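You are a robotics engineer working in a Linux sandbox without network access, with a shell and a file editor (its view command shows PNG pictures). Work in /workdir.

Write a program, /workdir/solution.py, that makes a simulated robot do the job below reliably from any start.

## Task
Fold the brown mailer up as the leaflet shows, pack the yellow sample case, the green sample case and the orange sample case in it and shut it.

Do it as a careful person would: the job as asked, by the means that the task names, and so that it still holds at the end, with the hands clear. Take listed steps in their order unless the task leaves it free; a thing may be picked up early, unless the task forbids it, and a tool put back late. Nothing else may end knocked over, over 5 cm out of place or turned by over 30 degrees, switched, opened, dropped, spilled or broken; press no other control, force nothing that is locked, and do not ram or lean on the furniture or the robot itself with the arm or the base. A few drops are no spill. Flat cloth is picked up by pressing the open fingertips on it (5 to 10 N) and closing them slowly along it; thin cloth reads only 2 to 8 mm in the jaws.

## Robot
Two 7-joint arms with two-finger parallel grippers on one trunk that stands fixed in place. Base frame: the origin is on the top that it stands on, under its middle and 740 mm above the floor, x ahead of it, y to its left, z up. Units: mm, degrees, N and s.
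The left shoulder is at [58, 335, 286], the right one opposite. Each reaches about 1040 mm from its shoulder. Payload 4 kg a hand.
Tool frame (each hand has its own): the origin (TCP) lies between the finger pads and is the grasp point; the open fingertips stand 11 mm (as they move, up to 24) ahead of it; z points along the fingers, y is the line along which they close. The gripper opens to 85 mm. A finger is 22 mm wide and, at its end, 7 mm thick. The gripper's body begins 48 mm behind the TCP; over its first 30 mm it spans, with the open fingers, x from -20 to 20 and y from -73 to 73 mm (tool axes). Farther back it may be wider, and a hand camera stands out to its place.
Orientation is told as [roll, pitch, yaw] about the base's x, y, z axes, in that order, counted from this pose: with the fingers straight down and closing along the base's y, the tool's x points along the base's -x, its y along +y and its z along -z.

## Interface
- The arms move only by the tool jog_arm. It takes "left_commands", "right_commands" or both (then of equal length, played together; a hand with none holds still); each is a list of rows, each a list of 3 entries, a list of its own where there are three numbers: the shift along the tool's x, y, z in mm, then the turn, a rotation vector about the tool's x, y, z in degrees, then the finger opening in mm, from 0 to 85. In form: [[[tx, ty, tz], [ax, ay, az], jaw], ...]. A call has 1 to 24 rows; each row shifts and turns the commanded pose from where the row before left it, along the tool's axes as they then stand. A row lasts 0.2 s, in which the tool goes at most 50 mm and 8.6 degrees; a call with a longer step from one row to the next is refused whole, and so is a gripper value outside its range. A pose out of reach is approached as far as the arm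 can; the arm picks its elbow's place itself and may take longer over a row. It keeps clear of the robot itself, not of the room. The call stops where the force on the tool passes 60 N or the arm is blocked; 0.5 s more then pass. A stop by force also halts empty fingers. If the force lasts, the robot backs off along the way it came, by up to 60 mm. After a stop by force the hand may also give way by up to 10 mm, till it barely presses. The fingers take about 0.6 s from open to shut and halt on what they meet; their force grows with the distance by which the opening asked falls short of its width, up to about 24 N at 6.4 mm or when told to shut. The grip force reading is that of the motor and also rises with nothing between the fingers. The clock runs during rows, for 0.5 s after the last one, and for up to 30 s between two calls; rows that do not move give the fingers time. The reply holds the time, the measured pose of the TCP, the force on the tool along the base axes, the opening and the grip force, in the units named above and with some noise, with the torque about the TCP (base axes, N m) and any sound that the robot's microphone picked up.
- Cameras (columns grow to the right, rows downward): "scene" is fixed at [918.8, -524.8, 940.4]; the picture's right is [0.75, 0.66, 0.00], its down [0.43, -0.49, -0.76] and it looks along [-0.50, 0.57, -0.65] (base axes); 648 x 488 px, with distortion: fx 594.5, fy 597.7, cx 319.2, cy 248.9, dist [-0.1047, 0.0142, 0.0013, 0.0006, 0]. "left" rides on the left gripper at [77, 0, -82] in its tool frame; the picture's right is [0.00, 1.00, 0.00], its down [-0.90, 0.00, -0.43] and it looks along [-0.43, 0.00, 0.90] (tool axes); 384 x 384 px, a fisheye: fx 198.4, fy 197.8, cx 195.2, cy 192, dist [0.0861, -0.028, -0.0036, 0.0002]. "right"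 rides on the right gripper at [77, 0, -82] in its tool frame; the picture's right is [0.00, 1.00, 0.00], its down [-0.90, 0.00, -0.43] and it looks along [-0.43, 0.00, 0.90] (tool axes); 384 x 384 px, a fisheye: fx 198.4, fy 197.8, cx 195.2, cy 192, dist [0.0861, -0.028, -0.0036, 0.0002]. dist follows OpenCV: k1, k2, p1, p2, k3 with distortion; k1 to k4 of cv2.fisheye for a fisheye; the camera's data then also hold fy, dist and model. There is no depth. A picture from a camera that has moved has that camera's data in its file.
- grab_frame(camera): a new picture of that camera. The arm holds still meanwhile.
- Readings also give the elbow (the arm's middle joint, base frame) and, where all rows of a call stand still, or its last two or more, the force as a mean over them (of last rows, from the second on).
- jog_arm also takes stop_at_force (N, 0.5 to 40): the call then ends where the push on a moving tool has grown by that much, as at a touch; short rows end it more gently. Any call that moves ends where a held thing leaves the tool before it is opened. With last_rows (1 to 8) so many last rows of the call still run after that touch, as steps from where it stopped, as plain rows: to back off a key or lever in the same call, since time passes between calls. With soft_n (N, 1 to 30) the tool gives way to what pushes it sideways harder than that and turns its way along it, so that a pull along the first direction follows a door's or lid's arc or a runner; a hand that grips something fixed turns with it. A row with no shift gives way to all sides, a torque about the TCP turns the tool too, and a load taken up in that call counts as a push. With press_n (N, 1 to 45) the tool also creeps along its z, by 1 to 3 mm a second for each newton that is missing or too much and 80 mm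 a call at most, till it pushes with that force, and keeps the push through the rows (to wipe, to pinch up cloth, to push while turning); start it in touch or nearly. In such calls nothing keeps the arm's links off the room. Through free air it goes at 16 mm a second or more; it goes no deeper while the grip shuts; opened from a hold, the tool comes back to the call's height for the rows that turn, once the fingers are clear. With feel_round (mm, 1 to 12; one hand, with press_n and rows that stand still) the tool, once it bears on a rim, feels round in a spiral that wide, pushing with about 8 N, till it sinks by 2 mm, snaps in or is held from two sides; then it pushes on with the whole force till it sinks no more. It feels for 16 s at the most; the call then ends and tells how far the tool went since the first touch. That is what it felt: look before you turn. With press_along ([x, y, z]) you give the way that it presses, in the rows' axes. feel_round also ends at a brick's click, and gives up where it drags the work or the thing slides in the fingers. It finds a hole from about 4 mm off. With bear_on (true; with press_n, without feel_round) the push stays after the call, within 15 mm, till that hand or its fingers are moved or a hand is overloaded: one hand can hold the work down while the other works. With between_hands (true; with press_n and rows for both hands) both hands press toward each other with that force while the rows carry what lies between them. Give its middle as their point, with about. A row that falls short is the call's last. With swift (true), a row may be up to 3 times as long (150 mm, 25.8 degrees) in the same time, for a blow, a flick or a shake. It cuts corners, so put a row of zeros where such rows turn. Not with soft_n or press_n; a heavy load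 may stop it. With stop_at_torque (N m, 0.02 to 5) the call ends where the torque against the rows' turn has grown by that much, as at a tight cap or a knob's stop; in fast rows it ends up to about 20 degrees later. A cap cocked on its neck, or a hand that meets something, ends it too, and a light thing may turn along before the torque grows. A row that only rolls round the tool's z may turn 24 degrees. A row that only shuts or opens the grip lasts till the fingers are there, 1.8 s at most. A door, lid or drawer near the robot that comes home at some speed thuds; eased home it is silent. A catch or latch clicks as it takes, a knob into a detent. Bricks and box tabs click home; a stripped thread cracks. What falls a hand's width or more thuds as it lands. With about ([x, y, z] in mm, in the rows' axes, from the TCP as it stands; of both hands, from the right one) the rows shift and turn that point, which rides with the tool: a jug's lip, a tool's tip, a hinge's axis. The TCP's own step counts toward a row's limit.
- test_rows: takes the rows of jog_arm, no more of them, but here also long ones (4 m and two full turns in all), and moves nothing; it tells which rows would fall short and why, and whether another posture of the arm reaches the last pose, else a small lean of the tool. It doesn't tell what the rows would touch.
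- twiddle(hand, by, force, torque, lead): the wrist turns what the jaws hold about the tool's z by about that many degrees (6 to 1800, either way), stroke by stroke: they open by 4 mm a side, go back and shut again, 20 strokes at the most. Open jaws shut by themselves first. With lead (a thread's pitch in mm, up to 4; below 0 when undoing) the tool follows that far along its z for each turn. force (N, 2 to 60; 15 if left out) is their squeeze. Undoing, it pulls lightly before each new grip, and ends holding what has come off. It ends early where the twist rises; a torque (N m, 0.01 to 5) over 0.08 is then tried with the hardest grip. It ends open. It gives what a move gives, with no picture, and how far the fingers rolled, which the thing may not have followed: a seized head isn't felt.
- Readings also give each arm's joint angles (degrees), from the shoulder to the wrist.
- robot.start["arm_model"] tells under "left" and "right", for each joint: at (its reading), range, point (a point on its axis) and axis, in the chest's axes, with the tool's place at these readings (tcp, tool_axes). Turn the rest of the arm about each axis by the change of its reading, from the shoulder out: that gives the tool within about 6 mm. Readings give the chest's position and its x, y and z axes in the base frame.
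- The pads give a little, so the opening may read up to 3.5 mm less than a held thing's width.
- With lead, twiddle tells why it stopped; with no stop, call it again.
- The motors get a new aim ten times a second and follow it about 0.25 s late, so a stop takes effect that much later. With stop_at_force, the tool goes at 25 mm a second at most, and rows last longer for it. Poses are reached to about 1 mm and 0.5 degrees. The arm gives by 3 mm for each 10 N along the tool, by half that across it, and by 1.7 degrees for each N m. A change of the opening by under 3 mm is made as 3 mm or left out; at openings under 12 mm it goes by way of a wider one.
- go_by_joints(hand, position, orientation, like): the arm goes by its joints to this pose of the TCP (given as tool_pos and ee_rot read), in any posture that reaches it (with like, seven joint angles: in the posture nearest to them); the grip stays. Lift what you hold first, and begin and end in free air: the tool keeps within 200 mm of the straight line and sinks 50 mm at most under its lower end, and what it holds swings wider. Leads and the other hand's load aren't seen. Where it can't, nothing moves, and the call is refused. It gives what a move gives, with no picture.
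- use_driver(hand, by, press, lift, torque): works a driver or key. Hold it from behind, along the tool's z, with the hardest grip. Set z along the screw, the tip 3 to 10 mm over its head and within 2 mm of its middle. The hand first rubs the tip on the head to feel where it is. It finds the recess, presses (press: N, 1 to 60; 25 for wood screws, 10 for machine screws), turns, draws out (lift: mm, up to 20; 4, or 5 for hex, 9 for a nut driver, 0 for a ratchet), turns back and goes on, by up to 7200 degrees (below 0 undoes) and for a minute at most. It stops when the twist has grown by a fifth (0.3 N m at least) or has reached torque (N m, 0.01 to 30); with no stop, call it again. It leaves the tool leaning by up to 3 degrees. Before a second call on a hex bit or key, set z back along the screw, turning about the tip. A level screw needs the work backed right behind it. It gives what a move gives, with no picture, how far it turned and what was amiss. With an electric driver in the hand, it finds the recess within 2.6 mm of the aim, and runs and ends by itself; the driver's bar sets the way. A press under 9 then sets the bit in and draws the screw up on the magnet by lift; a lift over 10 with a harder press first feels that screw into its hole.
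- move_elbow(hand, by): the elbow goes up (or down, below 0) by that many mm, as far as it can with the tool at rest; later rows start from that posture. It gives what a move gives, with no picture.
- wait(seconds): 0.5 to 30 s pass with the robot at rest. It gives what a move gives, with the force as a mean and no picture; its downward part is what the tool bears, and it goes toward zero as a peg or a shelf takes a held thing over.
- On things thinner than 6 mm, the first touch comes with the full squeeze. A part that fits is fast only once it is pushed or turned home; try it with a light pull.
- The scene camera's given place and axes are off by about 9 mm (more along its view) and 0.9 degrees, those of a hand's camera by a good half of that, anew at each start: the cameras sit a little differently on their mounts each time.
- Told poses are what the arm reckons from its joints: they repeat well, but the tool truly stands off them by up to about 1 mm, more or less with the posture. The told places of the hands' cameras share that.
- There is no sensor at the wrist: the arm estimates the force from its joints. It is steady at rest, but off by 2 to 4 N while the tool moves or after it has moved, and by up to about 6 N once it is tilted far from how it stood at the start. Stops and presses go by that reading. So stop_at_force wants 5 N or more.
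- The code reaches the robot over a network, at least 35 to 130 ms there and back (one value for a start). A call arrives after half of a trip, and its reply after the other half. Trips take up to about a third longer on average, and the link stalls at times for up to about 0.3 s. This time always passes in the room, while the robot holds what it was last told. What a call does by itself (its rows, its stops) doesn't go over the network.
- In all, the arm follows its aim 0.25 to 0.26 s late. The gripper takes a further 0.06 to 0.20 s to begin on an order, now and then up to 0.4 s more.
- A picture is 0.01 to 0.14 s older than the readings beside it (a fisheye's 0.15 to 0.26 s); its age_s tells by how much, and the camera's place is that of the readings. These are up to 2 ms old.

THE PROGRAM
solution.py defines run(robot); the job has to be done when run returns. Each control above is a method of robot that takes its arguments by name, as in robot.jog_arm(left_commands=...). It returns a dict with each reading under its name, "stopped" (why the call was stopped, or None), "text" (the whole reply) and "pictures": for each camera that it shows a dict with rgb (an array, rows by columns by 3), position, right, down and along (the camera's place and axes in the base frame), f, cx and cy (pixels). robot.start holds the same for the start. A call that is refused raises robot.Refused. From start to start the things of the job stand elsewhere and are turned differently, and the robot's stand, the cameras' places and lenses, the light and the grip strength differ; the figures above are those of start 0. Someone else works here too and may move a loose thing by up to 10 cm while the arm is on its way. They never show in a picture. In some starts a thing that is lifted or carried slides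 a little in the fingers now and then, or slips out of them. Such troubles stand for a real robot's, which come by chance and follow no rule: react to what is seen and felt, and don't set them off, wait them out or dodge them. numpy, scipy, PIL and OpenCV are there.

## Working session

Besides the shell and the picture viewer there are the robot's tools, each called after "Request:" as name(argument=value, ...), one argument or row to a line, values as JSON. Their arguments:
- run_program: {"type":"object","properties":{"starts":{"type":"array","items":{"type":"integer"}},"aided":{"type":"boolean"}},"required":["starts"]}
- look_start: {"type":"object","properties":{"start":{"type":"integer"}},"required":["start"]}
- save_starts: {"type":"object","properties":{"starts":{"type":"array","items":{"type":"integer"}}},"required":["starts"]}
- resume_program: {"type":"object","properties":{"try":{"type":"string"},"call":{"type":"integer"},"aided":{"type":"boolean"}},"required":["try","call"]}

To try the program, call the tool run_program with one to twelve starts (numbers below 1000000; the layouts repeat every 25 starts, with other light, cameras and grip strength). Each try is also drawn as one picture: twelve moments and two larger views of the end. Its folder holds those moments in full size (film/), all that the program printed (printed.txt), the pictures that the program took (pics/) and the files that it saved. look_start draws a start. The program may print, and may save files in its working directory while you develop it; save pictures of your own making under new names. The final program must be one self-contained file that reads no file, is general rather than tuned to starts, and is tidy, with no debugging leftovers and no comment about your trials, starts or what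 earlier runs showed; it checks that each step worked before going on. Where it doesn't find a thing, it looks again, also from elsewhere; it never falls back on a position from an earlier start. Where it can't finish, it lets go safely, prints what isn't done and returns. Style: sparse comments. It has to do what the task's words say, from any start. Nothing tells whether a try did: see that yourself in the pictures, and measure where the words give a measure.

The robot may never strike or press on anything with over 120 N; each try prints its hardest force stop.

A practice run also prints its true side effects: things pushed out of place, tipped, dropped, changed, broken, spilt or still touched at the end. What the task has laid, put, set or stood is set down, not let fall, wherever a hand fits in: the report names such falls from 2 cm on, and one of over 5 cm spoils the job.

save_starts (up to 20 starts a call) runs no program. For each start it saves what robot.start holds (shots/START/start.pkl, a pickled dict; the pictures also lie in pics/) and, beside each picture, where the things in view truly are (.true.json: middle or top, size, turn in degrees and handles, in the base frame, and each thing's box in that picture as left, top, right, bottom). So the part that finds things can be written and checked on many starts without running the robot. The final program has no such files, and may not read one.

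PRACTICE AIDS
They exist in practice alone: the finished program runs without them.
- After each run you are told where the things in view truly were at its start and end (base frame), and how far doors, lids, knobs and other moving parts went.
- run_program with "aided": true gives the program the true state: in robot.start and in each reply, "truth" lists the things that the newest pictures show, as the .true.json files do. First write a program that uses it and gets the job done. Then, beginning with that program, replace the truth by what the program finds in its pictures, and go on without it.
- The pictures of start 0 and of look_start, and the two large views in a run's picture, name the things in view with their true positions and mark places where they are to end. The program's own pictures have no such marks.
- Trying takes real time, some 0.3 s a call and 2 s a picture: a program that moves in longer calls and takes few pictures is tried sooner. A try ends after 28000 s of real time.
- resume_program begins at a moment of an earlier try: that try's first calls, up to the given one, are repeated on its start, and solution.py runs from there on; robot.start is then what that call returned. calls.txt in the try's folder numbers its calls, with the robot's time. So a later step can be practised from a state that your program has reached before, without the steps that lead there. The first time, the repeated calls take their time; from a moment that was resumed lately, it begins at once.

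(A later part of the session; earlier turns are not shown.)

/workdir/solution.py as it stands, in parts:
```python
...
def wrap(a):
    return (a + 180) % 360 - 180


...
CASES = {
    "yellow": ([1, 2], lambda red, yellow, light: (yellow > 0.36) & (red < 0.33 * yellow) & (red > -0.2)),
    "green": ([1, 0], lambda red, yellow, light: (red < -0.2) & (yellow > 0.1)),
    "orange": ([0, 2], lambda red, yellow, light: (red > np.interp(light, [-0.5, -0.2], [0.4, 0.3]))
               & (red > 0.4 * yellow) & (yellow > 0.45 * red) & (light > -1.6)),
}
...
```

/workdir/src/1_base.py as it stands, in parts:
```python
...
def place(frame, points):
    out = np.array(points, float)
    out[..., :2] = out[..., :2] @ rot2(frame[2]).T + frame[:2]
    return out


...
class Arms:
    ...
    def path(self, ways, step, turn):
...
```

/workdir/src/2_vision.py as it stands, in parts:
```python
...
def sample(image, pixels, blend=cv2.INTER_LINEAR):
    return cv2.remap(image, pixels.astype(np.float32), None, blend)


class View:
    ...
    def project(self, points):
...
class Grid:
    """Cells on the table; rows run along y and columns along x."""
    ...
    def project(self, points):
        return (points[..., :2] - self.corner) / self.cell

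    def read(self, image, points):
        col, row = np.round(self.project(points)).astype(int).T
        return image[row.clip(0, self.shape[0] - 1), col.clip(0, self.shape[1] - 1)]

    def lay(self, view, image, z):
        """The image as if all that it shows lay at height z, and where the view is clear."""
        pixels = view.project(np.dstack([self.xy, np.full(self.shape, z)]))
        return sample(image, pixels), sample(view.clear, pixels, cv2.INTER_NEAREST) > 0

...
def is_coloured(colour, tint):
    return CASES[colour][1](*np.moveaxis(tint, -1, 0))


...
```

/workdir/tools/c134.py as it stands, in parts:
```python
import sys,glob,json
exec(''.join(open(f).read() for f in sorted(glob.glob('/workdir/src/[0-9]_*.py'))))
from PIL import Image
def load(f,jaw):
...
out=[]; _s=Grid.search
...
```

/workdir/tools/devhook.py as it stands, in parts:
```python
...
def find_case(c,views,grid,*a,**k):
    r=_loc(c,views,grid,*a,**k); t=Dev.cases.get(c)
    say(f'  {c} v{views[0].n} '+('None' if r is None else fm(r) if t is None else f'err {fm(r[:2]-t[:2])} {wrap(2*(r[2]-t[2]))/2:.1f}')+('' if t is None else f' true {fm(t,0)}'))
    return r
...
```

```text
truly, at the end (base frame, mm): brown mailer middle [124.0, 181.0, 2.0], turned -131.0 degrees; yellow sample case middle [218.0, 453.0, 9.0], turned -129.0 degrees; brown mailer inside top [127.0, 178.0, 3.0], turned -131.0 degrees; green sample case middle [404.0, 270.0, 9.0], turned -157.0 degrees; orange sample case middle [40.0, -111.0, 9.0], turned -82.0 degrees; leaflet middle [329.0, -143.0, 133.0], turned -136.0 degrees; brown mailer left inner wall middle [255.0, 330.0, 2.0], turned to -0.0 degrees (shut 90.0, open 0.0); brown mailer left wall top middle [233.0, 305.0, 2.0], turned to -0.0 degrees (shut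 90.0, open 0.0); brown mailer left back ear middle [265.0, 215.0, 2.0], turned to 0.0 degrees (shut 90.0, open 0.0); brown mailer tuck flap middle [311.0, 16.0, 2.0], turned to -0.0 degrees (shut 90.0, open 0.0); brown mailer left outer wall middle [210.0, 278.0, 2.0], turned to -0.0 degrees (shut 90.0, open 0.0); brown mailer right lid wing middle [179.0, -14.0, 2.0], turned to 0.0 degrees (shut 90.0, open 0.0); brown mailer left lid wing middle [324.0, 152.0, 2.0], turned to 0.0 degrees (shut 90.0, open 0.0); brown mailer lid middle [251.0, 69.0, 2.0], turned to 0.0 degrees (shut 90.0, open 0.0); rod knob middle [410.0, 410.0, 11.0], turned 45.0 degrees; brown mailer left front ear middle [139.0, 326.0, 2.0], turned to -0.0 degrees (shut 90.0, open 0.0)
truly, parts that move: brown mailer tuck flap turns from 90 (shut) to 0 (open) degrees: -0 at the start, -0 to -0 on the way, -0 at the end; brown mailer left lid wing turns from 90 (shut) to 0 (open) degrees: 0 at the start, 0 to 0 on the way, 0 at the end; brown mailer lid turns from 90 (shut) to 0 (open) degrees: 0 at the start, 0 to 0 on the way, 0 at the end; brown mailer right lid wing turns from 90 (shut) to 0 (open) degrees: 0 at the start, 0 to 0 on the way, 0 at the end; brown mailer left inner wall turns from 90 (shut) to 0 (open) degrees: -0 at the start, -0 to -0 on the way, -0 at the end; brown mailer left wall top turns from 90 (shut) to 0 (open) degrees: -0 at the start, -0 to -0 on the way, -0 at the end; brown mailer left back ear turns from 90 (shut) to 0 (open) degrees: 0 at the start, 0 to 0 on the way, 0 at the end; brown mailer left outer wall turns from 90 (shut) to 0 (open) degrees: -0 at the start, -0 to -0 on the way, -0 at the end
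Could not look the table over: the blank's front does not face a table edge that the arms can work at. Not done: look the table over; move cases out of the way; slide the blank to the table's edge; loosen the back crease; fold the front wall; fold the back wall; fold the left ears; fold the right ears; square the back wall; lock the right side wall; lock the left side wall; pack the yellow case; pack the green case; pack the orange case; close the cases up; fold the right wing; fold the left wing; bend the flap; tuck the flap in; press the lid shut

start 147: the program ran to its end; ended at 817 s after 383 calls; force stops 0; side effects: none; picture: runs/072_start147/film.png
truly, at the start (base frame, mm): brown mailer middle [212.0, 52.0, 2.0], turned 95.0 degrees; yellow sample case middle [207.0, -273.0, 9.0], turned -35.0 degrees; brown mailer inside top [208.0, 52.0, 3.0], turned 95.0 degrees; green sample case middle [118.0, -183.0, 9.0], turned -175.0 degrees; orange sample case middle [173.0, 348.0, 9.0], turned 93.0 degrees; brown mailer left front ear middle [307.0, -58.0, 2.0], turned to -0.0 degrees (shut 90.0, open 0.0); brown mailer right front ear middle [285.0, 178.0, 2.0], turned to -0.0 degrees (shut 90.0, open 0.0); brown mailer left inner wall middle [230.0, -146.0, 2.0], turned to 0.0 degrees (shut 90.0, open 0.0); brown mailer left wall top middle [227.0, -112.0, 2.0], turned to 0.0 degrees (shut 90.0, open 0.0); brown mailer left outer wall middle [224.0, -77.0, 2.0], turned to -0.0 degrees (shut 90.0, open 0.0); brown mailer front wall middle [297.0, 60.0, 2.0], turned to 0.0 degrees (shut 90.0, open 0.0); red cord reel middle [260.0, -375.0, 15.0], turned 90.0 degrees; brown mailer right outer wall middle [200.0, 182.0, 2.0],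 turned to -0.0 degrees (shut 90.0, open 0.0); brown mailer right wall top middle [197.0, 217.0, 2.0], turned to 0.0 degrees (shut 90.0, open 0.0); brown mailer right inner wall middle [194.0, 251.0, 2.0], turned to 0.0 degrees (shut 90.0, open 0.0); brown mailer left back ear middle [139.0, -73.0, 2.0], turned to 0.0 degrees (shut 90.0, open 0.0)
truly, at the end (base frame, mm): brown mailer right wall top middle [334.0, 184.0, 65.0], turned to 81.8 degrees (shut 90.0, open 0.0); brown mailer left wall top middle [343.0, -6.0, 65.0], turned to 83.6 degrees (shut 90.0, open 0.0); brown mailer right outer wall middle [334.0, 187.0, 33.0], turned to 89.6 degrees (shut 90.0, open 0.0); brown mailer left outer wall middle [344.0, -10.0, 33.0], turned to 89.6 degrees (shut 90.0, open 0.0); brown mailer right lid wing middle [333.0, 174.0, 39.0], turned to 93.7 degrees (shut 90.0, open 0.0); brown mailer left lid wing middle [342.0, 2.0, 39.0], turned to 91.5 degrees (shut 90.0, open 0.0); brown mailer right inner wall middle [334.0, 180.0, 35.0], turned to 97.4 degrees (shut 90.0, open 0.0); brown mailer left inner wall middle [343.0, -3.0, 34.0], turned to 95.7 degrees (shut 90.0, open 0.0); brown mailer lid middle [338.0, 89.0, 62.0], turned to 91.4 degrees (shut 90.0, open 0.0); brown mailer back wall middle [285.0, 86.0, 33.0], turned to 91.1 degrees (shut 90.0, open 0.0); brown mailer front wall middle [393.0, 91.0, 33.0], turned to 89.3 degrees (shut 90.0, open 0.0); red cord reel middle [260.0, -375.0, 15.0], turned 90.0 degrees; rod knob middle [150.0, -380.0, 11.0], turned -90.0 degrees; blue cord reel middle [230.0, -475.0, 15.0], turned 90.0 degrees
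truly, parts that move: brown mailer left front ear turns from 90 (shut) to 0 (open) degrees: -0 at the start, -16.7 to 157.6 on the way, 89.5 at the end; brown mailer right front ear turns from 90 (shut) to 0 (open) degrees: -0 at the start, -16.7 to 158.5 on the way, 89.5 at the end; brown mailer left inner wall turns from 90 (shut) to 0 (open) degrees: 0 at the start, 0 to 109.1 on the way, 95.7 at the end; brown mailer left wall top turns from 90 (shut) to 0 (open) degrees: 0 at the start, -0.4 to 98.6 on the way, 83.6 at the end; brown mailer left outer wall turns from 90 (shut) to 0 (open) degrees: -0 at the start, -0 to 90.4 on the way, 89.6 at the end; brown mailer front wall turns from 90 (shut) to 0 (open) degrees: 0 at the start, 0 to 142.6 on the way, 89.3 at the end; brown mailer right outer wall turns from 90 (shut) to 0 (open) degrees: -0 at the start, -0 to 90.2 on the way, 89.6 at the end; brown mailer right wall top turns from 90 (shut) to 0 (open) degrees: 0 at the start, 0 to 98.7 on the way, 81.8 at the end
The mailer is folded, packed and shut.

start 148: the program ran to its end; ended at 833 s after 395 calls; force stops 0; side effects: none; picture: runs/072_start148/film.png
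truly, at the start (base frame, mm): brown mailer middle [228.0, 137.0, 2.0], turned 78.0 degrees; yellow sample case middle [236.0, -192.0, 9.0], turned -99.0 degrees; brown mailer inside top [224.0, 138.0, 3.0], turned 78.0 degrees; green sample case middle [-2.0, -219.0, 9.0], turned -167.0 degrees; orange sample case middle [187.0, 450.0, 9.0], turned -70.0 degrees; brown mailer left front ear middle [286.0, 4.0, 2.0], turned to -0.0 degrees (shut 90.0, open 0.0); brown mailer front wall middle [311.0, 120.0, 2.0], turned to 0.0 degrees (shut 90.0, open 0.0); brown mailer left outer wall middle [201.0, 10.0, 2.0], turned to -0.0 degrees (shut 90.0, open 0.0); brown mailer left wall top middle [194.0, -24.0, 2.0], turned to 0.0 degrees (shut 90.0, open 0.0); brown mailer left inner wall middle [187.0, -57.0, 2.0], turned to 0.0 degrees (shut 90.0, open 0.0); brown mailer right front ear middle [335.0, 236.0, 2.0], turned to -0.0 degrees (shut 90.0, open 0.0); brown mailer left back ear middle [121.0, 38.0, 2.0], turned to 0.0 degrees (shut 90.0, open 0.0); brown mailer back wall middle [144.0, 155.0, 2.0], turned to -0.0 degrees (shut 90.0, open 0.0); brown mailer right outer wall middle [255.0, 265.0, 2.0], turned to -0.0 degrees (shut 90.0, open 0.0); brown mailer right wall top middle [262.0, 299.0, 2.0], turned to 0.0 degrees (shut 90.0, open 0.0); brown mailer right back ear middle [170.0, 271.0, 2.0], turned to 0.0 degrees (shut 90.0, open 0.0)
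truly, at the end (base frame, mm): brown mailer left wall top middle [336.0, -6.0, 65.0], turned to 81.0 degrees (shut 90.0, open 0.0); brown mailer right wall top middle [334.0, 184.0, 65.0], turned to 85.5 degrees (shut 90.0, open 0.0); brown mailer right outer wall middle [334.0, 187.0, 33.0], turned to 89.6 degrees (shut 90.0, open 0.0); brown mailer left outer wall middle [336.0, -10.0, 33.0], turned to 89.6 degrees (shut 90.0, open 0.0); brown mailer right lid wing middle [333.0, 175.0, 39.0], turned to 92.0 degrees (shut 90.0, open 0.0); brown mailer left lid wing middle [335.0, 3.0, 39.0], turned to 94.0 degrees (shut 90.0, open 0.0); brown mailer left inner wall middle [336.0, -3.0, 35.0], turned to 98.3 degrees (shut 90.0, open 0.0); brown mailer right inner wall middle [334.0, 180.0, 34.0], turned to 93.8 degrees (shut 90.0, open 0.0); brown mailer lid middle [335.0, 89.0, 62.0], turned to 91.4 degrees (shut 90.0, open 0.0); brown mailer back wall middle [282.0, 88.0, 33.0], turned to 91.2 degrees (shut 90.0, open 0.0); red cord reel middle [260.0, -325.0, 15.0], turned 90.0 degrees; brown mailer front wall middle [390.0, 89.0, 33.0], turned to 89.2 degrees (shut 90.0, open 0.0); rod knob middle [150.0, -330.0, 11.0], turned -90.0 degrees; blue cord reel middle [230.0, -425.0, 15.0], turned 90.0 degrees; yellow cord reel middle [110.0, -420.0, 15.0], turned 90.0 degrees
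truly, parts that move: brown mailer left front ear turns from 90 (shut) to 0 (open) degrees: -0 at the start, -15.9 to 158.2 on the way, 89.5 at the end; brown mailer front wall turns from 90 (shut) to 0 (open) degrees: 0 at the start, 0 to 142.2 on the way, 89.2 at the end; brown mailer left outer wall turns from 90 (shut) to 0 (open) degrees: -0 at the start, -0 to 90.4 on the way, 89.6 at the end; brown mailer left wall top turns from 90 (shut) to 0 (open) degrees: 0 at the start, -0.4 to 98.7 on the way, 81 at the end; brown mailer left inner wall turns from 90 (shut) to 0 (open) degrees: 0 at the start, 0 to 110.1 on the way, 98.3 at the end; brown mailer right front ear turns from 90 (shut) to 0 (open) degrees: -0 at the start, -15.9 to 156.8 on the way, 89.5 at the end; brown mailer left back ear turns from 90 (shut) to 0 (open) degrees: 0 at the start, -61 to 155.5 on the way, 89.5 at the end; brown mailer back wall turns from 90 (shut) to 0 (open) degrees: -0 at the start, -0 to 157.6 on the way, 91.2 at the end
The mailer is folded, packed and shut.

start 149: the program ran to its end; ended at 832 s after 394 calls; force stops 0; side effects: none; picture: runs/072_start149/film.png
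truly, at the start (base frame, mm): brown mailer middle [199.0, 82.0, 2.0], turned 124.0 degrees; yellow sample case middle [226.0, -257.0, 9.0], turned -42.0 degrees; brown mailer inside top [196.0, 80.0, 3.0], turned 124.0 degrees; green sample case middle [101.0, -221.0, 9.0], turned -89.0 degrees; orange sample case middle [325.0, 333.0, 9.0], turned -153.0 degrees; brown mailer front wall middle [270.0, 130.0, 2.0], turned to 0.0 degrees (shut 90.0, open 0.0); brown mailer left front ear middle [335.0, 30.0, 2.0], turned to -0.0 degrees (shut 90.0, open 0.0); brown mailer left inner wall middle [309.0, -83.0, 2.0], turned to 0.0 degrees (shut 90.0, open 0.0); brown mailer left wall top middle [290.0, -55.0, 2.0], turned to 0.0 degrees (shut 90.0, open 0.0); brown mailer right front ear middle [203.0, 228.0, 2.0], turned to -0.0 degrees (shut 90.0, open 0.0); brown mailer left outer wall middle [271.0, -26.0, 2.0], turned to -0.0 degrees (shut 90.0, open 0.0); brown mailer left back ear middle [195.0, -63.0, 2.0], turned to 0.0 degrees (shut 90.0, open 0.0); red cord reel middle [260.0, -375.0, 15.0], turned 90.0 degrees; brown mailer right outer wall middle [127.0, 191.0, 2.0], turned to -0.0 degrees (shut 90.0, open 0.0)
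truly, at the end (base frame, mm): brown mailer left wall top middle [337.0, -8.0, 65.0], turned to 81.5 degrees (shut 90.0, open 0.0); brown mailer right wall top middle [333.0, 182.0, 65.0], turned to 86.2 degrees (shut 90.0, open 0.0); brown mailer right outer wall middle [333.0, 185.0, 33.0], turned to 89.6 degrees (shut 90.0, open 0.0); brown mailer left outer wall middle [337.0, -12.0, 33.0], turned to 89.6 degrees (shut 90.0, open 0.0); brown mailer right lid wing middle [332.0, 173.0, 39.0], turned to 90.9 degrees (shut 90.0, open 0.0); brown mailer left lid wing middle [336.0, 1.0, 39.0], turned to 91.7 degrees (shut 90.0, open 0.0); brown mailer left inner wall middle [337.0, -5.0, 35.0], turned to 97.7 degrees (shut 90.0, open 0.0); brown mailer right inner wall middle [333.0, 178.0, 34.0], turned to 93.1 degrees (shut 90.0, open 0.0); brown mailer lid middle [335.0, 87.0, 62.0], turned to 91.4 degrees (shut 90.0, open 0.0); brown mailer back wall middle [282.0, 86.0, 33.0], turned to 91.2 degrees (shut 90.0, open 0.0); brown mailer front wall middle [390.0, 88.0, 33.0], turned to 89.2 degrees (shut 90.0, open 0.0); red cord reel middle [260.0, -375.0, 15.0], turned 90.0 degrees; rod knob middle [150.0, -380.0, 11.0], turned -90.0 degrees; blue cord reel middle [230.0, -475.0, 15.0], turned 90.0 degrees
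truly, parts that move: brown mailer front wall turns from 90 (shut) to 0 (open) degrees: 0 at the start, -0.1 to 141.8 on the way, 89.2 at the end; brown mailer left front ear turns from 90 (shut) to 0 (open) degrees: -0 at the start, -14.3 to 158.9 on the way, 89.5 at the end; brown mailer left inner wall turns from 90 (shut) to 0 (open) degrees: 0 at the start, 0 to 109.1 on the way, 97.7 at the end; brown mailer left wall top turns from 90 (shut) to 0 (open) degrees: 0 at the start, -0.4 to 98.6 on the way, 81.5 at the end; brown mailer right front ear turns from 90 (shut) to 0 (open) degrees: -0 at the start, -14.3 to 156.5 on the way, 89.5 at the end; brown mailer left outer wall turns from 90 (shut) to 0 (open) degrees: -0 at the start, -0 to 90.4 on the way, 89.6 at the end; brown mailer left back ear turns from 90 (shut) to 0 (open) degrees: 0 at the start, -67.1 to 155.8 on the way, 89.5 at the end; brown mailer right outer wall turns from 90 (shut) to 0 (open) degrees: -0 at the start, -0 to 90.1 on the way, 89.6 at the end
The mailer is folded, packed and shut.
```

```bash
cd /workdir; ls runs/072_start138/pics/*.png | tr '\n' ' '; python3 -c "
from PIL import Image
import glob
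fs=sorted(glob.glob('runs/072_start138/pics/*_left.png'))[1:]
print(fs)
W=Image.new('RGB',(1536,768))
for i,f in enumerate(fs[:8]): W.paste(Image.open(f).convert('RGB'),(384*(i%4),384*(i//4)))
W.save('/tmp/a.png')"; cat tools/masks.py | head -40
```

```text
runs/072_start138/pics/000_left.png runs/072_start138/pics/000_right.png runs/072_start138/pics/000_scene.png runs/072_start138/pics/002_left.png runs/072_start138/pics/003_right.png runs/072_start138/pics/011_left.png runs/072_start138/pics/012_right.png runs/072_start138/pics/015_left.png runs/072_start138/pics/016_right.png runs/072_start138/pics/019_left.png runs/072_start138/pics/020_right.png runs/072_start138/pics/023_left.png runs/072_start138/pics/024_right.png runs/072_start138/pics/026_left.png runs/072_start138/pics/027_right.png runs/072_start138/pics/030_left.png runs/072_start138/pics/031_right.png runs/072_start138/pics/033_left.png runs/072_start138/pics/034_right.png ['runs/072_start138/pics/002_left.png', 'runs/072_start138/pics/011_left.png', 'runs/072_start138/pics/015_left.png', 'runs/072_start138/pics/019_left.png', 'runs/072_start138/pics/023_left.png', 'runs/072_start138/pics/026_left.png', 'runs/072_start138/pics/030_left.png', 'runs/072_start138/pics/033_left.png']
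exec(open('/workdir/tools/off.py').read())
def load(run,n):
    d=pickle.load(open(f'/workdir/runs/{run:03d}_start{n}/dev.pkl','rb'))
    st=pickle.loads(d['states'][1]); vs=[View(v['picture'],st['mounts'][v['hand']],v['own'],v['other']) for v in d['views'][:4]]
    return d,st,vs
def rgbmap(vs):
    tot=0;w=1e-9
    for v in vs:
        im,cl=TABLE.lay(v,v.rgb,0); near=cl/(np.sum((TABLE.xy-v.picture['position'][:2])**2,-1)/9e4+1)**2
        tot=tot+im*near[...,None]; w=w+near
    return (tot/w[...,None]).astype(np.uint8)
def up(im,z=1.5): return cv2.resize(np.ascontiguousarray(im.transpose(1,0,2)[::-1,::-1]),None,fx=z,fy=z,interpolation=cv2.INTER_NEAREST)
if __name__=='__main__':
    ims=[]
    for a in sys.argv[1:]:
        d,st,vs=load(*map(int,a.split('/'))); m=rgbmap(vs); k=m.copy(); k[st['clutter']]=(255,0,0); k[st['bare']]=k[st['bare']]//2+np.array([0,100,0],np.uint8)
        ims+=[up(m),up(k)]
    show(ims,2)
```

View /tmp/a.png

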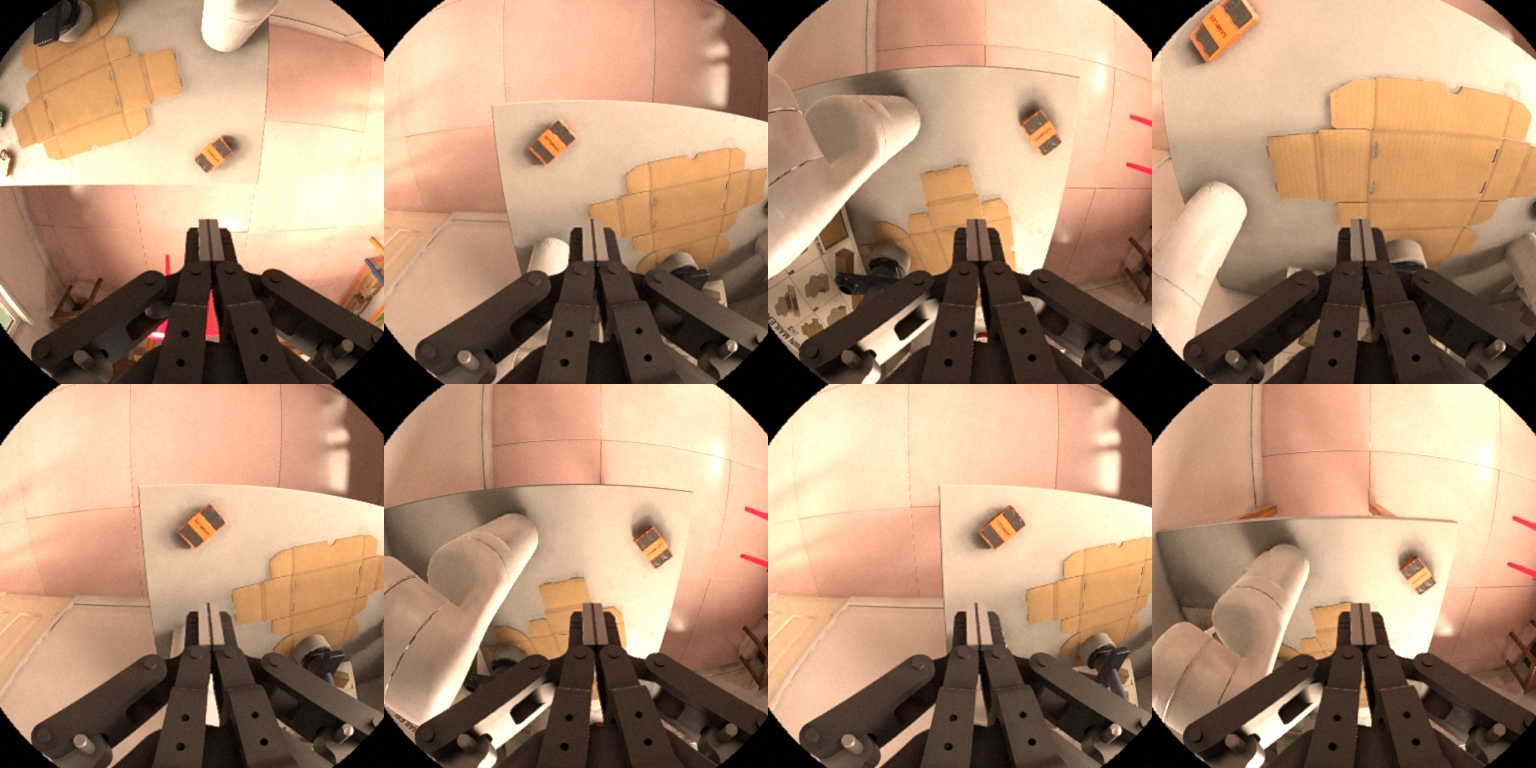

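```bash
cd /workdir; cat > tools/bandstats.py <<'E'
import sys,glob,json,os,pickle
exec(open('/workdir/tools/c134.py').read().split("out=[]")[0])
from multiprocessing import Pool
TR={}
for n in range(25):
    t={}
    for f in glob.glob(f'/workdir/shots/{n}/pics/*.true.json')+glob.glob(f'/workdir/shots/{n+25}/pics/*.true.json'):
        for th in json.load(open(f))['things']:
            if th['name'].endswith('sample case'): t[th['name'].split()[0]]=np.array([*th['centre'][:2],th['yaw']])
            if th['name']=='brown mailer': t['box']=np.array([*th['centre'][:2],th['yaw']-90])
    TR[n]=t
def survey_names(d):
    fs=sorted(glob.glob(d+'/pics/*.json'))
    return [f[:-5] for f in fs[3:14] if abs(json.load(open(f))['position'][2]-365)<12][:4]
def dirs():
    seen={}
    for d in sorted(glob.glob('/workdir/runs/0[4-9]*_start*')):
        n=int(d.split('start')[1])
        if n%25!=21 and int(d.split('/')[-1][:3])>=44 and os.path.exists(d+'/calls.txt') and len(survey_names(d))==4:
            f=sorted(glob.glob(d+'/pics/*.json'))
            if int(f[3].split('/')[-1][:3])<12: seen[n]=d
    return seen
if __name__=='__main__':
    print({n:list(t) for n,t in TR.items() if len(t)<4})
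    D=dirs(); print(len(D))
    for n,d in sorted(D.items()):
        vs=[load(x,0) for x in survey_names(d)]; t=TR[n%25]; line=f'{n:3d} '
        for c in ('orange','yellow','green','box'):
            if c not in t: line+='| -'; continue
            pts=place(t[c],np.array([[f,r,17 if c!='box' else 3] for f in(-7,7) for r in(-12,-4,4,12)],float)+([30,0,0] if c=='box' else 0))
            best=None
            for v in vs:
                px=v.project(pts)[None]
                if sample(v.clear,px,cv2.INTER_NEAREST).all():
                    dd=np.linalg.norm(v.picture['position']-pts[0])
                    if best is None or dd<best[0]: best=dd,np.median(sample(v.tint.astype(np.float32),px)[0],0),np.median(sample(v.rgb,px)[0],0)
            line+='| ?' if best is None else f'| {c[0]} %5.2f %5.2f %5.2f (%3d %3d %3d)'%(*best[1],*best[2])
        print(line)
E
python3 tools/bandstats.py > /tmp/bs.txt; head -2 /tmp/bs.txt; tail -n +3 /tmp/bs.txt | sort -k4,4n | head -24; echo; tail -n +3 /tmp/bs.txt | sort -k4,4n | tail -4
```

```text
{}
86
136 | o  0.27  0.38 -0.37 (159 110  65)| y  0.09  0.86  0.33 (239 209  79)| g -0.70  0.54 -0.21 ( 61 120  63)| b  0.16  0.25 -0.12 (191 159 118)
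 94 | o  0.32  0.59 -0.11 (253 168  82)| y  0.02  0.64  0.14 (225 211 102)| g -0.77  0.61 -0.32 ( 62 132  65)| b  0.16  0.25 -0.18 (205 167 121)
 26 | o  0.33  0.37 -0.48 (181 119  70)| y  0.14  0.93  0.15 (235 196  66)| g -0.57  0.47 -0.58 ( 54  93  51)| b  0.15  0.26 -0.14 (207 169 117)
 56 | o  0.35  0.61 -0.24 (251 168  85)| y  0.03  0.75  0.40 (253 249 108)| g -0.36  0.29 -0.38 ( 75 114  79)| b  0.16  0.26 -0.10 (206 177 132)
  5 | o  0.36  0.40 -0.55 (158  98  57)| y  0.05  0.62  0.18 (223 200  96)| g -0.80  0.62 -0.15 ( 66 143  67)| b  0.16  0.25 -0.05 (229 183 129)
 57 | o  0.36  0.60 -0.12 (249 162  76)| y  0.17  1.61  0.32 (252 199  30)| g -0.42  0.34 -0.24 ( 80 113  72)| b  0.16  0.25 -0.04 (230 187 129)
138 | o  0.39  0.52 -0.39 (216 122  57)| y  0.02  0.46  0.25 (195 164  81)| g -0.58  0.47  0.11 ( 91 140  73)| b  0.15  0.25  0.07 (234 171 112)
 15 | o  0.40  0.52 -0.12 (253 166  93)| y  0.04  0.55  0.20 (239 229 125)| g -0.79  0.61 -0.30 ( 61 136  69)| b  0.16  0.23 -0.08 (226 190 143)
 52 | o  0.41  0.65 -0.23 (253 153  72)| y  0.06  0.69  0.12 (206 182  89)| g -0.51  0.40 -0.31 ( 76 117  77)| b  0.13  0.23  0.02 (254 216 163)
107 | o  0.41  0.63 -0.19 (243 152  73)| y  0.21  1.67 -0.05 (162 123  17)| g -0.68  0.54 -0.36 ( 46  90  45)| b  0.16  0.28 -0.15 (163 131  89)
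122 | o  0.42  0.42 -0.65 (133  78  54)| y  0.05  0.72  0.30 (225 201  88)| g -0.57  0.47 -0.16 ( 70 126  69)| b  0.16  0.24 -0.21 (197 157 113)
139 | o  0.44  0.71 -0.18 (251 143  60)| y  0.18  1.08 -0.39 (142 110  34)| g -0.54  0.47 -0.25 ( 91 150  83)| b  0.15  0.24 -0.00 (246 192 131)
140 | o  0.45  0.59 -0.21 (233 144  73)| y  0.05  0.66  0.17 (199 184  90)| g -0.83  0.65 -0.44 ( 41  98  45)| b  0.15  0.25 -0.13 (187 157 113)
 14 | o  0.46  0.54 -0.46 (179 110  62)| y  0.19  1.14 -0.08 (197 159  49)| g -0.61  0.47 -0.12 ( 86 158  95)| b  0.15  0.23 -0.10 (202 168 130)
 72 | o  0.46  0.68 -0.19 (249 152  69)| y -0.01  0.44  0.64 (250 249 148)| g -0.81  0.61  0.42 ( 88 199  98)| b  0.16  0.27 -0.16 (183 155 111)
 83 | o  0.46  0.66 -0.20 (253 142  65)| y -0.11  0.56  0.38 (254 252 125)| g -0.71  0.60 -0.37 ( 63 117  54)| b  0.15  0.25 -0.03 (222 173 122)
112 | o  0.46  0.52 -0.50 (176 107  59)| y -0.04  0.48  0.48 (254 254 150)| g -0.75  0.58 -0.11 ( 66 139  73)| b  0.16  0.25 -0.10 (215 176 131)
 66 | o  0.47  0.56 -0.42 (185 110  60)| y  0.14  1.12  0.47 (238 198  57)| g -0.65  0.52 -0.22 ( 50  97  52)| b  0.16  0.26 -0.12 (201 167 119)
 25 | o  0.48  0.66 -0.17 (223 130  64)| y  0.13  1.46  0.32 (254 213  43)| g -0.76  0.59 -0.16 ( 61 130  67)| b  0.15  0.25 -0.10 (187 155 118)
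133 | o  0.48  0.73 -0.13 (246 147  64)| y  0.07  0.76  0.31 (229 211  94)| g -0.55  0.54 -1.19 ( 24  44  23)| b  0.15  0.23 -0.01 (201 171 126)
134 | o  0.48  0.65 -0.47 (176 106  50)| y  0.07  0.89  0.54 (241 227  83)| g -0.57  0.45 -0.64 ( 36  67  38)| b  0.16  0.26 -0.12 (228 188 130)
141 | o  0.49  0.61 -0.31 (218 127  66)| y  0.18  0.97  0.26 (206 168  56)| g -0.67  0.52 -0.15 ( 54 109  58)| b  0.16  0.26 -0.15 (176 145 104)
 33 | o  0.50  0.66 -0.38 (203 109  48)| y  0.09  0.84  0.35 (252 228  89)| g -0.59  0.48 -0.77 ( 37  71  39)| b  0.15  0.26  0.04 (223 178 120)
125 | o  0.51  0.69 -0.20 (208 119  53)| y  0.13  1.05  0.10 (209 184  57)| g -0.54  0.43 -0.45 ( 60 104  63)| b  0.16  0.26 -0.12 (188 155 111)

137 | o  0.64  0.92 -0.30 (186  93  31)| y  0.18  1.15  0.36 (217 176  49)| g -0.72  0.57 -0.32 ( 41  87  45)| b  0.16  0.27 -0.11 (169 141 101)
111 | o  0.67  1.03 -0.23 (186  92  27)| y  0.19  1.27  0.20 (158 132  31)| g -0.65  0.68 -0.95 ( 18  39  16)| b  0.19  0.27 -0.46 (104  86  60)
113 | o  0.67  1.09 -0.33 (195  92  25)| y  0.17  1.01  0.35 (233 192  61)| g -0.28  0.24 -0.75 ( 46  62  43)| b  0.19  0.27 -0.33 (106  86  58)
119 | o  0.67  1.10 -0.47 (183  85  22)| y  0.19  1.40  0.08 (225 179  38)| g -0.87  0.67 -0.47 ( 41 101  46)| b  0.17  0.27 -0.20 (146 118  81)
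```

```bash
cd /workdir; cat > /tmp/c138.py <<'E'
exec(open('/workdir/tools/c134.py').read().split("if __name__")[0])
d='/workdir/runs/072_start138/pics/'
rows=[]
for names in (('011_left','012_right','015_left','016_right'),('023_left','024_right','026_left','027_right'),('030_left','031_right','033_left','034_right')):
    vs=[load(d+n,0) for n in names]
    print(find_case('orange',vs,Grid(-100,480,-460,600,4)),out[-1][0])
    g=Grid(326-80,326+80,311-80,311+80,1)
    row=[]
    for v in vs[::2]:
        rgb,_=g.lay(v,v.rgb,17); t,_=g.lay(v,v.tint.astype(np.float32),17)
        m=is_coloured('orange',t); k=np.dstack([m*255,(np.hypot(t[...,0],t[...,1])<0.25)*120,(rgb[...,0]>248)*255])
        row+=[rgb,k]
        p=place(np.array([326,311,-48.]),np.array([[f,r] for f,r in((-8,0),(8,0),(0,19),(26,0),(-26,0),(70,0))],float)); c,r=g.project(p).astype(int).T
        print(np.round(t[r,c],2).tolist(),rgb[r,c].astype(int).tolist())
    rows.append(np.hstack(row))
Image.fromarray(np.vstack(rows).astype(np.uint8)).resize((1280,960),0).save('/tmp/a.png')
E
python3 /tmp/c138.py
```

```text
None (np.float32(1.0112014), array([332., 308., 120.]))
[[0.3100000023841858, 0.3499999940395355, -0.4300000071525574], [0.41999998688697815, 0.6399999856948853, -0.3700000047683716], [0.30000001192092896, 0.4000000059604645, -0.3199999928474426], [0.20000000298023224, 0.09000000357627869, -0.75], [0.3199999928474426, 0.1599999964237213, -0.5199999809265137], [0.009999999776482582, -0.0, 0.09000000357627869]] [[193, 117, 66], [230, 126, 53], [213, 131, 71], [125, 84, 63], [179, 107, 74], [242, 201, 167]]
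[[0.25, 0.25999999046325684, -0.25999999046325684], [0.36000001430511475, 0.49000000953674316, -0.10999999940395355], [0.18000000715255737, 0.46000000834465027, 0.14000000059604645], [0.07999999821186066, 0.03999999910593033, -0.4300000071525574], [0.07999999821186066, 0.029999999329447746, -0.44999998807907104], [-0.10000000149011612, -0.009999999776482582, 0.4099999964237213]] [[183, 117, 73], [238, 136, 67], [254, 176, 90], [128, 97, 77], [126, 96, 77], [254, 233, 196]]
None (np.float32(0.7177087), array([328., 304., 132.]))
[[0.3100000023841858, 0.30000001192092896, -0.5199999809265137], [0.41999998688697815, 0.6200000047683716, -0.30000001192092896], [0.3199999928474426, 0.41999998688697815, -0.3400000035762787], [0.10000000149011612, 0.029999999329447746, -0.7099999785423279], [0.23000000417232513, 0.12999999523162842, -0.6899999976158142], [-0.0, -0.0, 0.15000000596046448]] [[174, 106, 63], [242, 132, 56], [211, 126, 67], [114, 86, 68], [135, 88, 63], [251, 210, 174]]
[[0.20999999344348907, 0.2199999988079071, -0.28999999165534973], [0.23000000417232513, 0.36000001430511475, 0.07999999821186066], [0.10000000149011612, 0.3700000047683716, 0.25], [0.10000000149011612, 0.07000000029802322, -0.3100000023841858], [0.05999999865889549, 0.029999999329447746, -0.3499999940395355], [-0.17000000178813934, -0.019999999552965164, 0.5099999904632568]] [[165, 108, 70], [243, 158, 88], [254, 188, 104], [143, 105, 80], [132, 101, 79], [254, 245, 205]]
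None (np.float32(0.7920321), array([ 40., 440.,  90.]))
[[0.23999999463558197, 0.23000000417232513, -0.49000000953674316], [0.3199999928474426, 0.550000011920929, -0.18000000715255737], [0.4000000059604645, 0.5799999833106995, -0.5099999904632568], [0.11999999731779099, 0.029999999329447746, -0.5600000023841858], [0.18000000715255737, 0.10000000149011612, -0.5099999904632568], [-0.10000000149011612, -0.009999999776482582, 0.27000001072883606]] [[166, 106, 68], [246, 145, 67], [191, 105, 46], [135, 98, 78], [154, 104, 77], [253, 231, 193]]
[[0.18000000715255737, 0.1599999964237213, -0.23999999463558197], [0.07000000029802322, 0.25, 0.20999999344348907], [-0.019999999552965164, 0.25999999046325684, 0.33000001311302185], [0.07000000029802322, 0.07000000029802322, -0.15000000596046448], [0.10000000149011612, 0.029999999329447746, -0.25], [-0.20999999344348907, -0.09000000357627869, 0.5199999809265137]] [[176, 117, 80], [248, 187, 118], [254, 209, 130], [171, 128, 97], [158, 115, 90], [254, 254, 227]]
```

View /tmp/a.png

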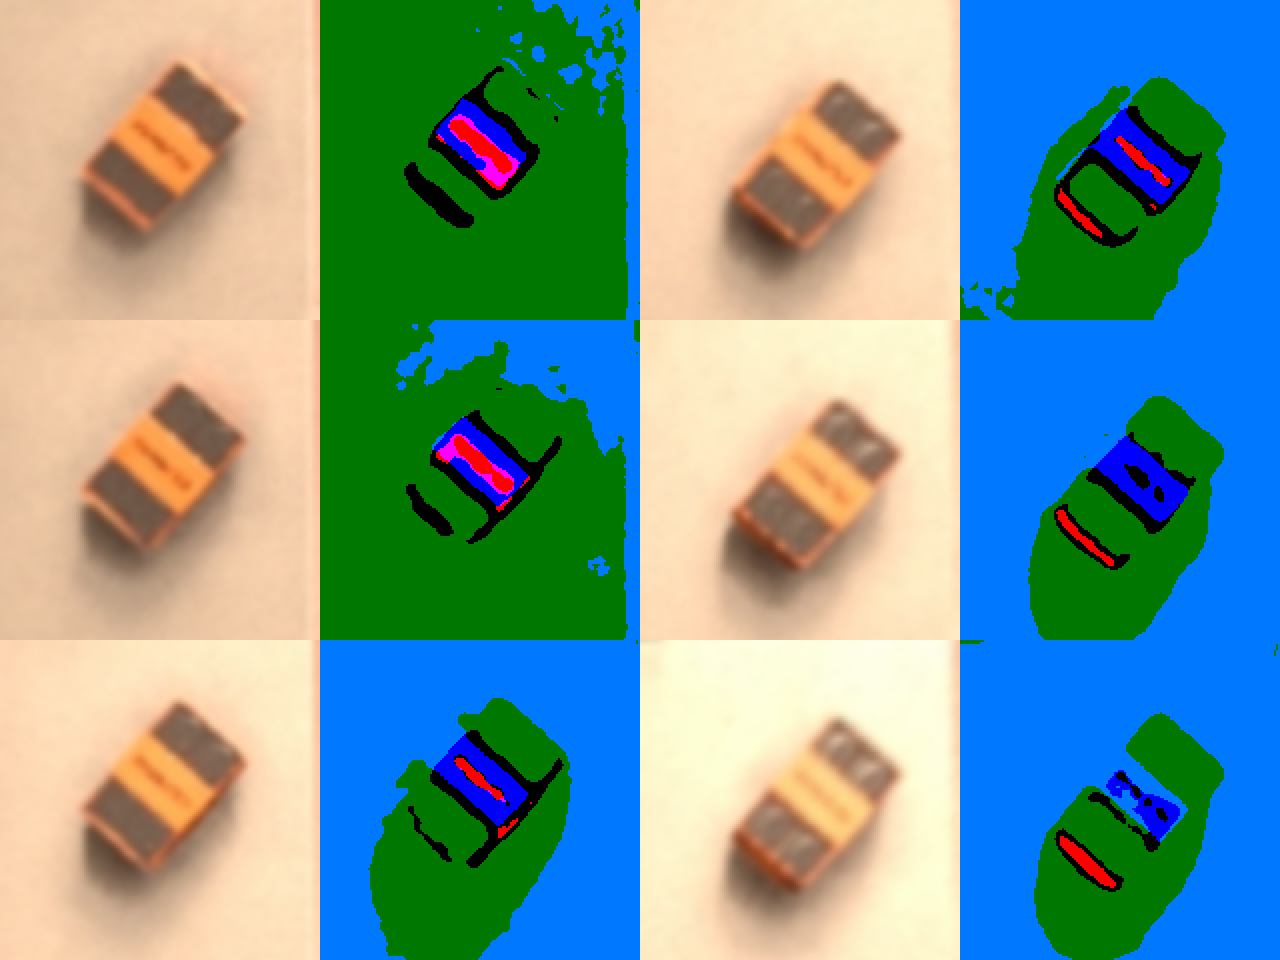

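```bash
cd /workdir; cat > /tmp/expo.py <<'E'
exec(open('/workdir/tools/bandstats.py').read().split("if __name__")[0])
R=[]
for n,d in sorted(dirs().items()):
    for k,x in enumerate(survey_names(d)):
        v=load(x,0); log=np.log(v.rgb+4); bal=np.array([log[200,200,0]-log[200,200,1],log[200,200,1]-log[200,200,2],log[200,200,1]])-v.tint[200,200]
        g=Grid(120,380,-200,380,10); rgb,cl=g.lay(v,v.rgb,0)
        R.append((n,k,*bal[:2],np.exp(bal[2]),(rgb[cl][:,0]>250).mean(),(rgb[cl][:,1]>250).mean(),np.median(rgb[cl][:,0])))
R=np.array(R); np.set_printoptions(suppress=True,precision=2,linewidth=150)
print(np.percentile(R[:,2:],[0,1,5,25,50,75,95,99,100],axis=0))
print(R[np.argsort(-R[:,5])[:10]]); print(R[R[:,0]==138])
E
python3 /tmp/expo.py
```

```text
[[ -0.09  -0.06 109.31   0.     0.    94.53]
 [ -0.08  -0.03 112.31   0.     0.   113.42]
 [ -0.03   0.   125.86   0.     0.   134.92]
 [  0.01   0.04 151.27   0.     0.   160.89]
 [  0.04   0.07 164.71   0.     0.   178.4 ]
 [  0.06   0.09 179.68   0.     0.   194.42]
 [  0.09   0.13 203.47   0.09   0.02 231.41]
 [  0.17   0.16 218.63   0.48   0.12 247.19]
 [  0.19   0.19 224.51   0.8    0.3  254.38]]
[[ 72.     3.     0.02   0.07 133.04   0.8    0.3  253.85]
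 [112.     3.     0.04   0.04 160.18   0.73   0.21 254.38]
 [ 94.     2.     0.09   0.09 193.     0.71   0.29 253.54]
 [ 83.     3.     0.11   0.13 176.31   0.49   0.   248.55]
 [138.     3.     0.16   0.17 128.94   0.47   0.   242.22]
 [138.     2.     0.18   0.19 157.29   0.46   0.04 245.09]
 [138.     1.     0.15   0.16 163.29   0.44   0.   243.78]
 [ 56.     2.     0.04   0.04 219.39   0.39   0.12 245.39]
 [ 57.     3.     0.06   0.13 147.95   0.38   0.04 243.49]
 [139.     2.     0.11   0.14 176.26   0.2    0.02 236.93]]
[[138.     0.     0.17   0.18 187.21   0.17   0.   223.73]
 [138.     1.     0.15   0.16 163.29   0.44   0.   243.78]
 [138.     2.     0.18   0.19 157.29   0.46   0.04 245.09]
 [138.     3.     0.16   0.17 128.94   0.47   0.   242.22]]
```

```bash
cd /workdir; cp -r src src_bak072; cp solution.py solution_final072.py; cat > tools/casebench.py <<'E'
# casebench.py SRC [full]
import sys
SRC=sys.argv[1]
_t=open('/workdir/tools/c134.py').read().split("out=[]")[0].replace('/workdir/src/',f'/workdir/{SRC}/').replace("    cam=np","    p['rgb']=np.clip(p['rgb']*np.array(GAIN),0,255).astype(np.uint8)\n    cam=np")
exec(open('/workdir/tools/bandstats.py').read().split("if __name__")[0].replace("exec(open('/workdir/tools/c134.py').read().split(\"out=[]\")[0])","exec(_t)"))
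AUG={'plain':(1,1,1),'bright':(1.3,1.3,1.3),'warm':(1.35,1.2,1.07),'dim':(.6,.65,.72)}
rec=[]; _s=Grid.search
def s2(self,*a):
    r=_s(self,*a); rec.append((r,a)); return r
Grid.search=s2
def one(nd):
    global GAIN
    n,d=nd; out=[]
    for a,GAIN in AUG.items():
        vs=[load(x,0) for x in survey_names(d)]
        for c in CASES:
            t=TR[n%25][c]; g=Grid(t[0]-120,t[0]+120,t[1]-120,t[1]+120,4)
            if 'full' in sys.argv and a in('plain','warm'): g=Grid(-100,480,-460,600,4)
            f=find_case(c,vs,g,0.3); (sc,fr),args=rec[-1]; f=fr if f is None else f; false=0
            if g.shape[0]>100:
                near=np.linalg.norm(g.xy-t[:2],axis=-1)<70
                false=_s(g,[i*~near for i in args[0]],*args[1:])[0]
            out.append((n,a,c,sc,np.linalg.norm(f[:2]-t[:2]),abs(wrap(2*(f[2]-t[2]))/2),false))
    return out
if __name__=='__main__':
    cv2.setNumThreads(1)
    with Pool(2) as P: R=sum(P.map(one,sorted(dirs().items())),[])
    for a in AUG:
        for c in CASES:
            r=np.array([(x[0],*x[3:]) for x in R if x[1]==a and x[2]==c]); o=np.argsort(r[:,1])
            bad=r[(r[:,2]>16)|(r[:,3]>14)][:,0].astype(int).tolist()
            print(f'{a:6s} {c:6s} med {np.median(r[:,1]):.2f} <1.1: {(r[:,1]<1.1).sum():2d} <.8: {(r[:,1]<.8).sum():2d} low',' '.join('%d:%.2f'%tuple(x[:2]) for x in r[o[:4]]),'off',bad[:8],'false',np.round(np.sort(r[:,4])[-3:],2) if r[:,4].any() else '')
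E
time python3 tools/casebench.py src_bak072
```

```text
plain  yellow med 1.54 <1.1:  0 <.8:  0 low 7:1.17 138:1.21 128:1.25 56:1.25 off [] false 
plain  green  med 1.48 <1.1:  0 <.8:  0 low 108:1.15 148:1.16 111:1.16 106:1.20 off [] false 
plain  orange med 1.52 <1.1:  1 <.8:  0 low 138:0.98 26:1.19 132:1.20 100:1.22 off [] false 
bright yellow med 1.53 <1.1:  3 <.8:  0 low 72:0.92 112:0.98 138:1.05 56:1.21 off [] false 
bright green  med 1.52 <1.1:  2 <.8:  0 low 134:0.91 83:1.03 106:1.11 111:1.13 off [101] false 
bright orange med 1.44 <1.1: 16 <.8:  3 low 138:0.38 57:0.62 26:0.76 56:0.82 off [] false 
warm   yellow med 1.53 <1.1:  3 <.8:  1 low 138:0.62 61:1.00 72:1.04 104:1.17 off [] false 
warm   green  med 1.51 <1.1:  2 <.8:  0 low 134:0.90 83:1.03 106:1.10 111:1.13 off [101] false 
warm   orange med 1.42 <1.1: 21 <.8:  4 low 138:0.36 57:0.44 56:0.70 26:0.73 off [] false 
dim    yellow med 1.49 <1.1:  1 <.8:  0 low 7:0.99 138:1.21 107:1.22 132:1.23 off [] false 
dim    green  med 1.44 <1.1:  1 <.8:  0 low 113:1.09 148:1.14 69:1.15 108:1.16 off [] false 
dim    orange med 1.49 <1.1:  3 <.8:  1 low 138:0.74 139:0.91 26:1.10 73:1.16 off [] false 
real	4m7.370s
user	7m55.990s
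sys	0m3.174s
```

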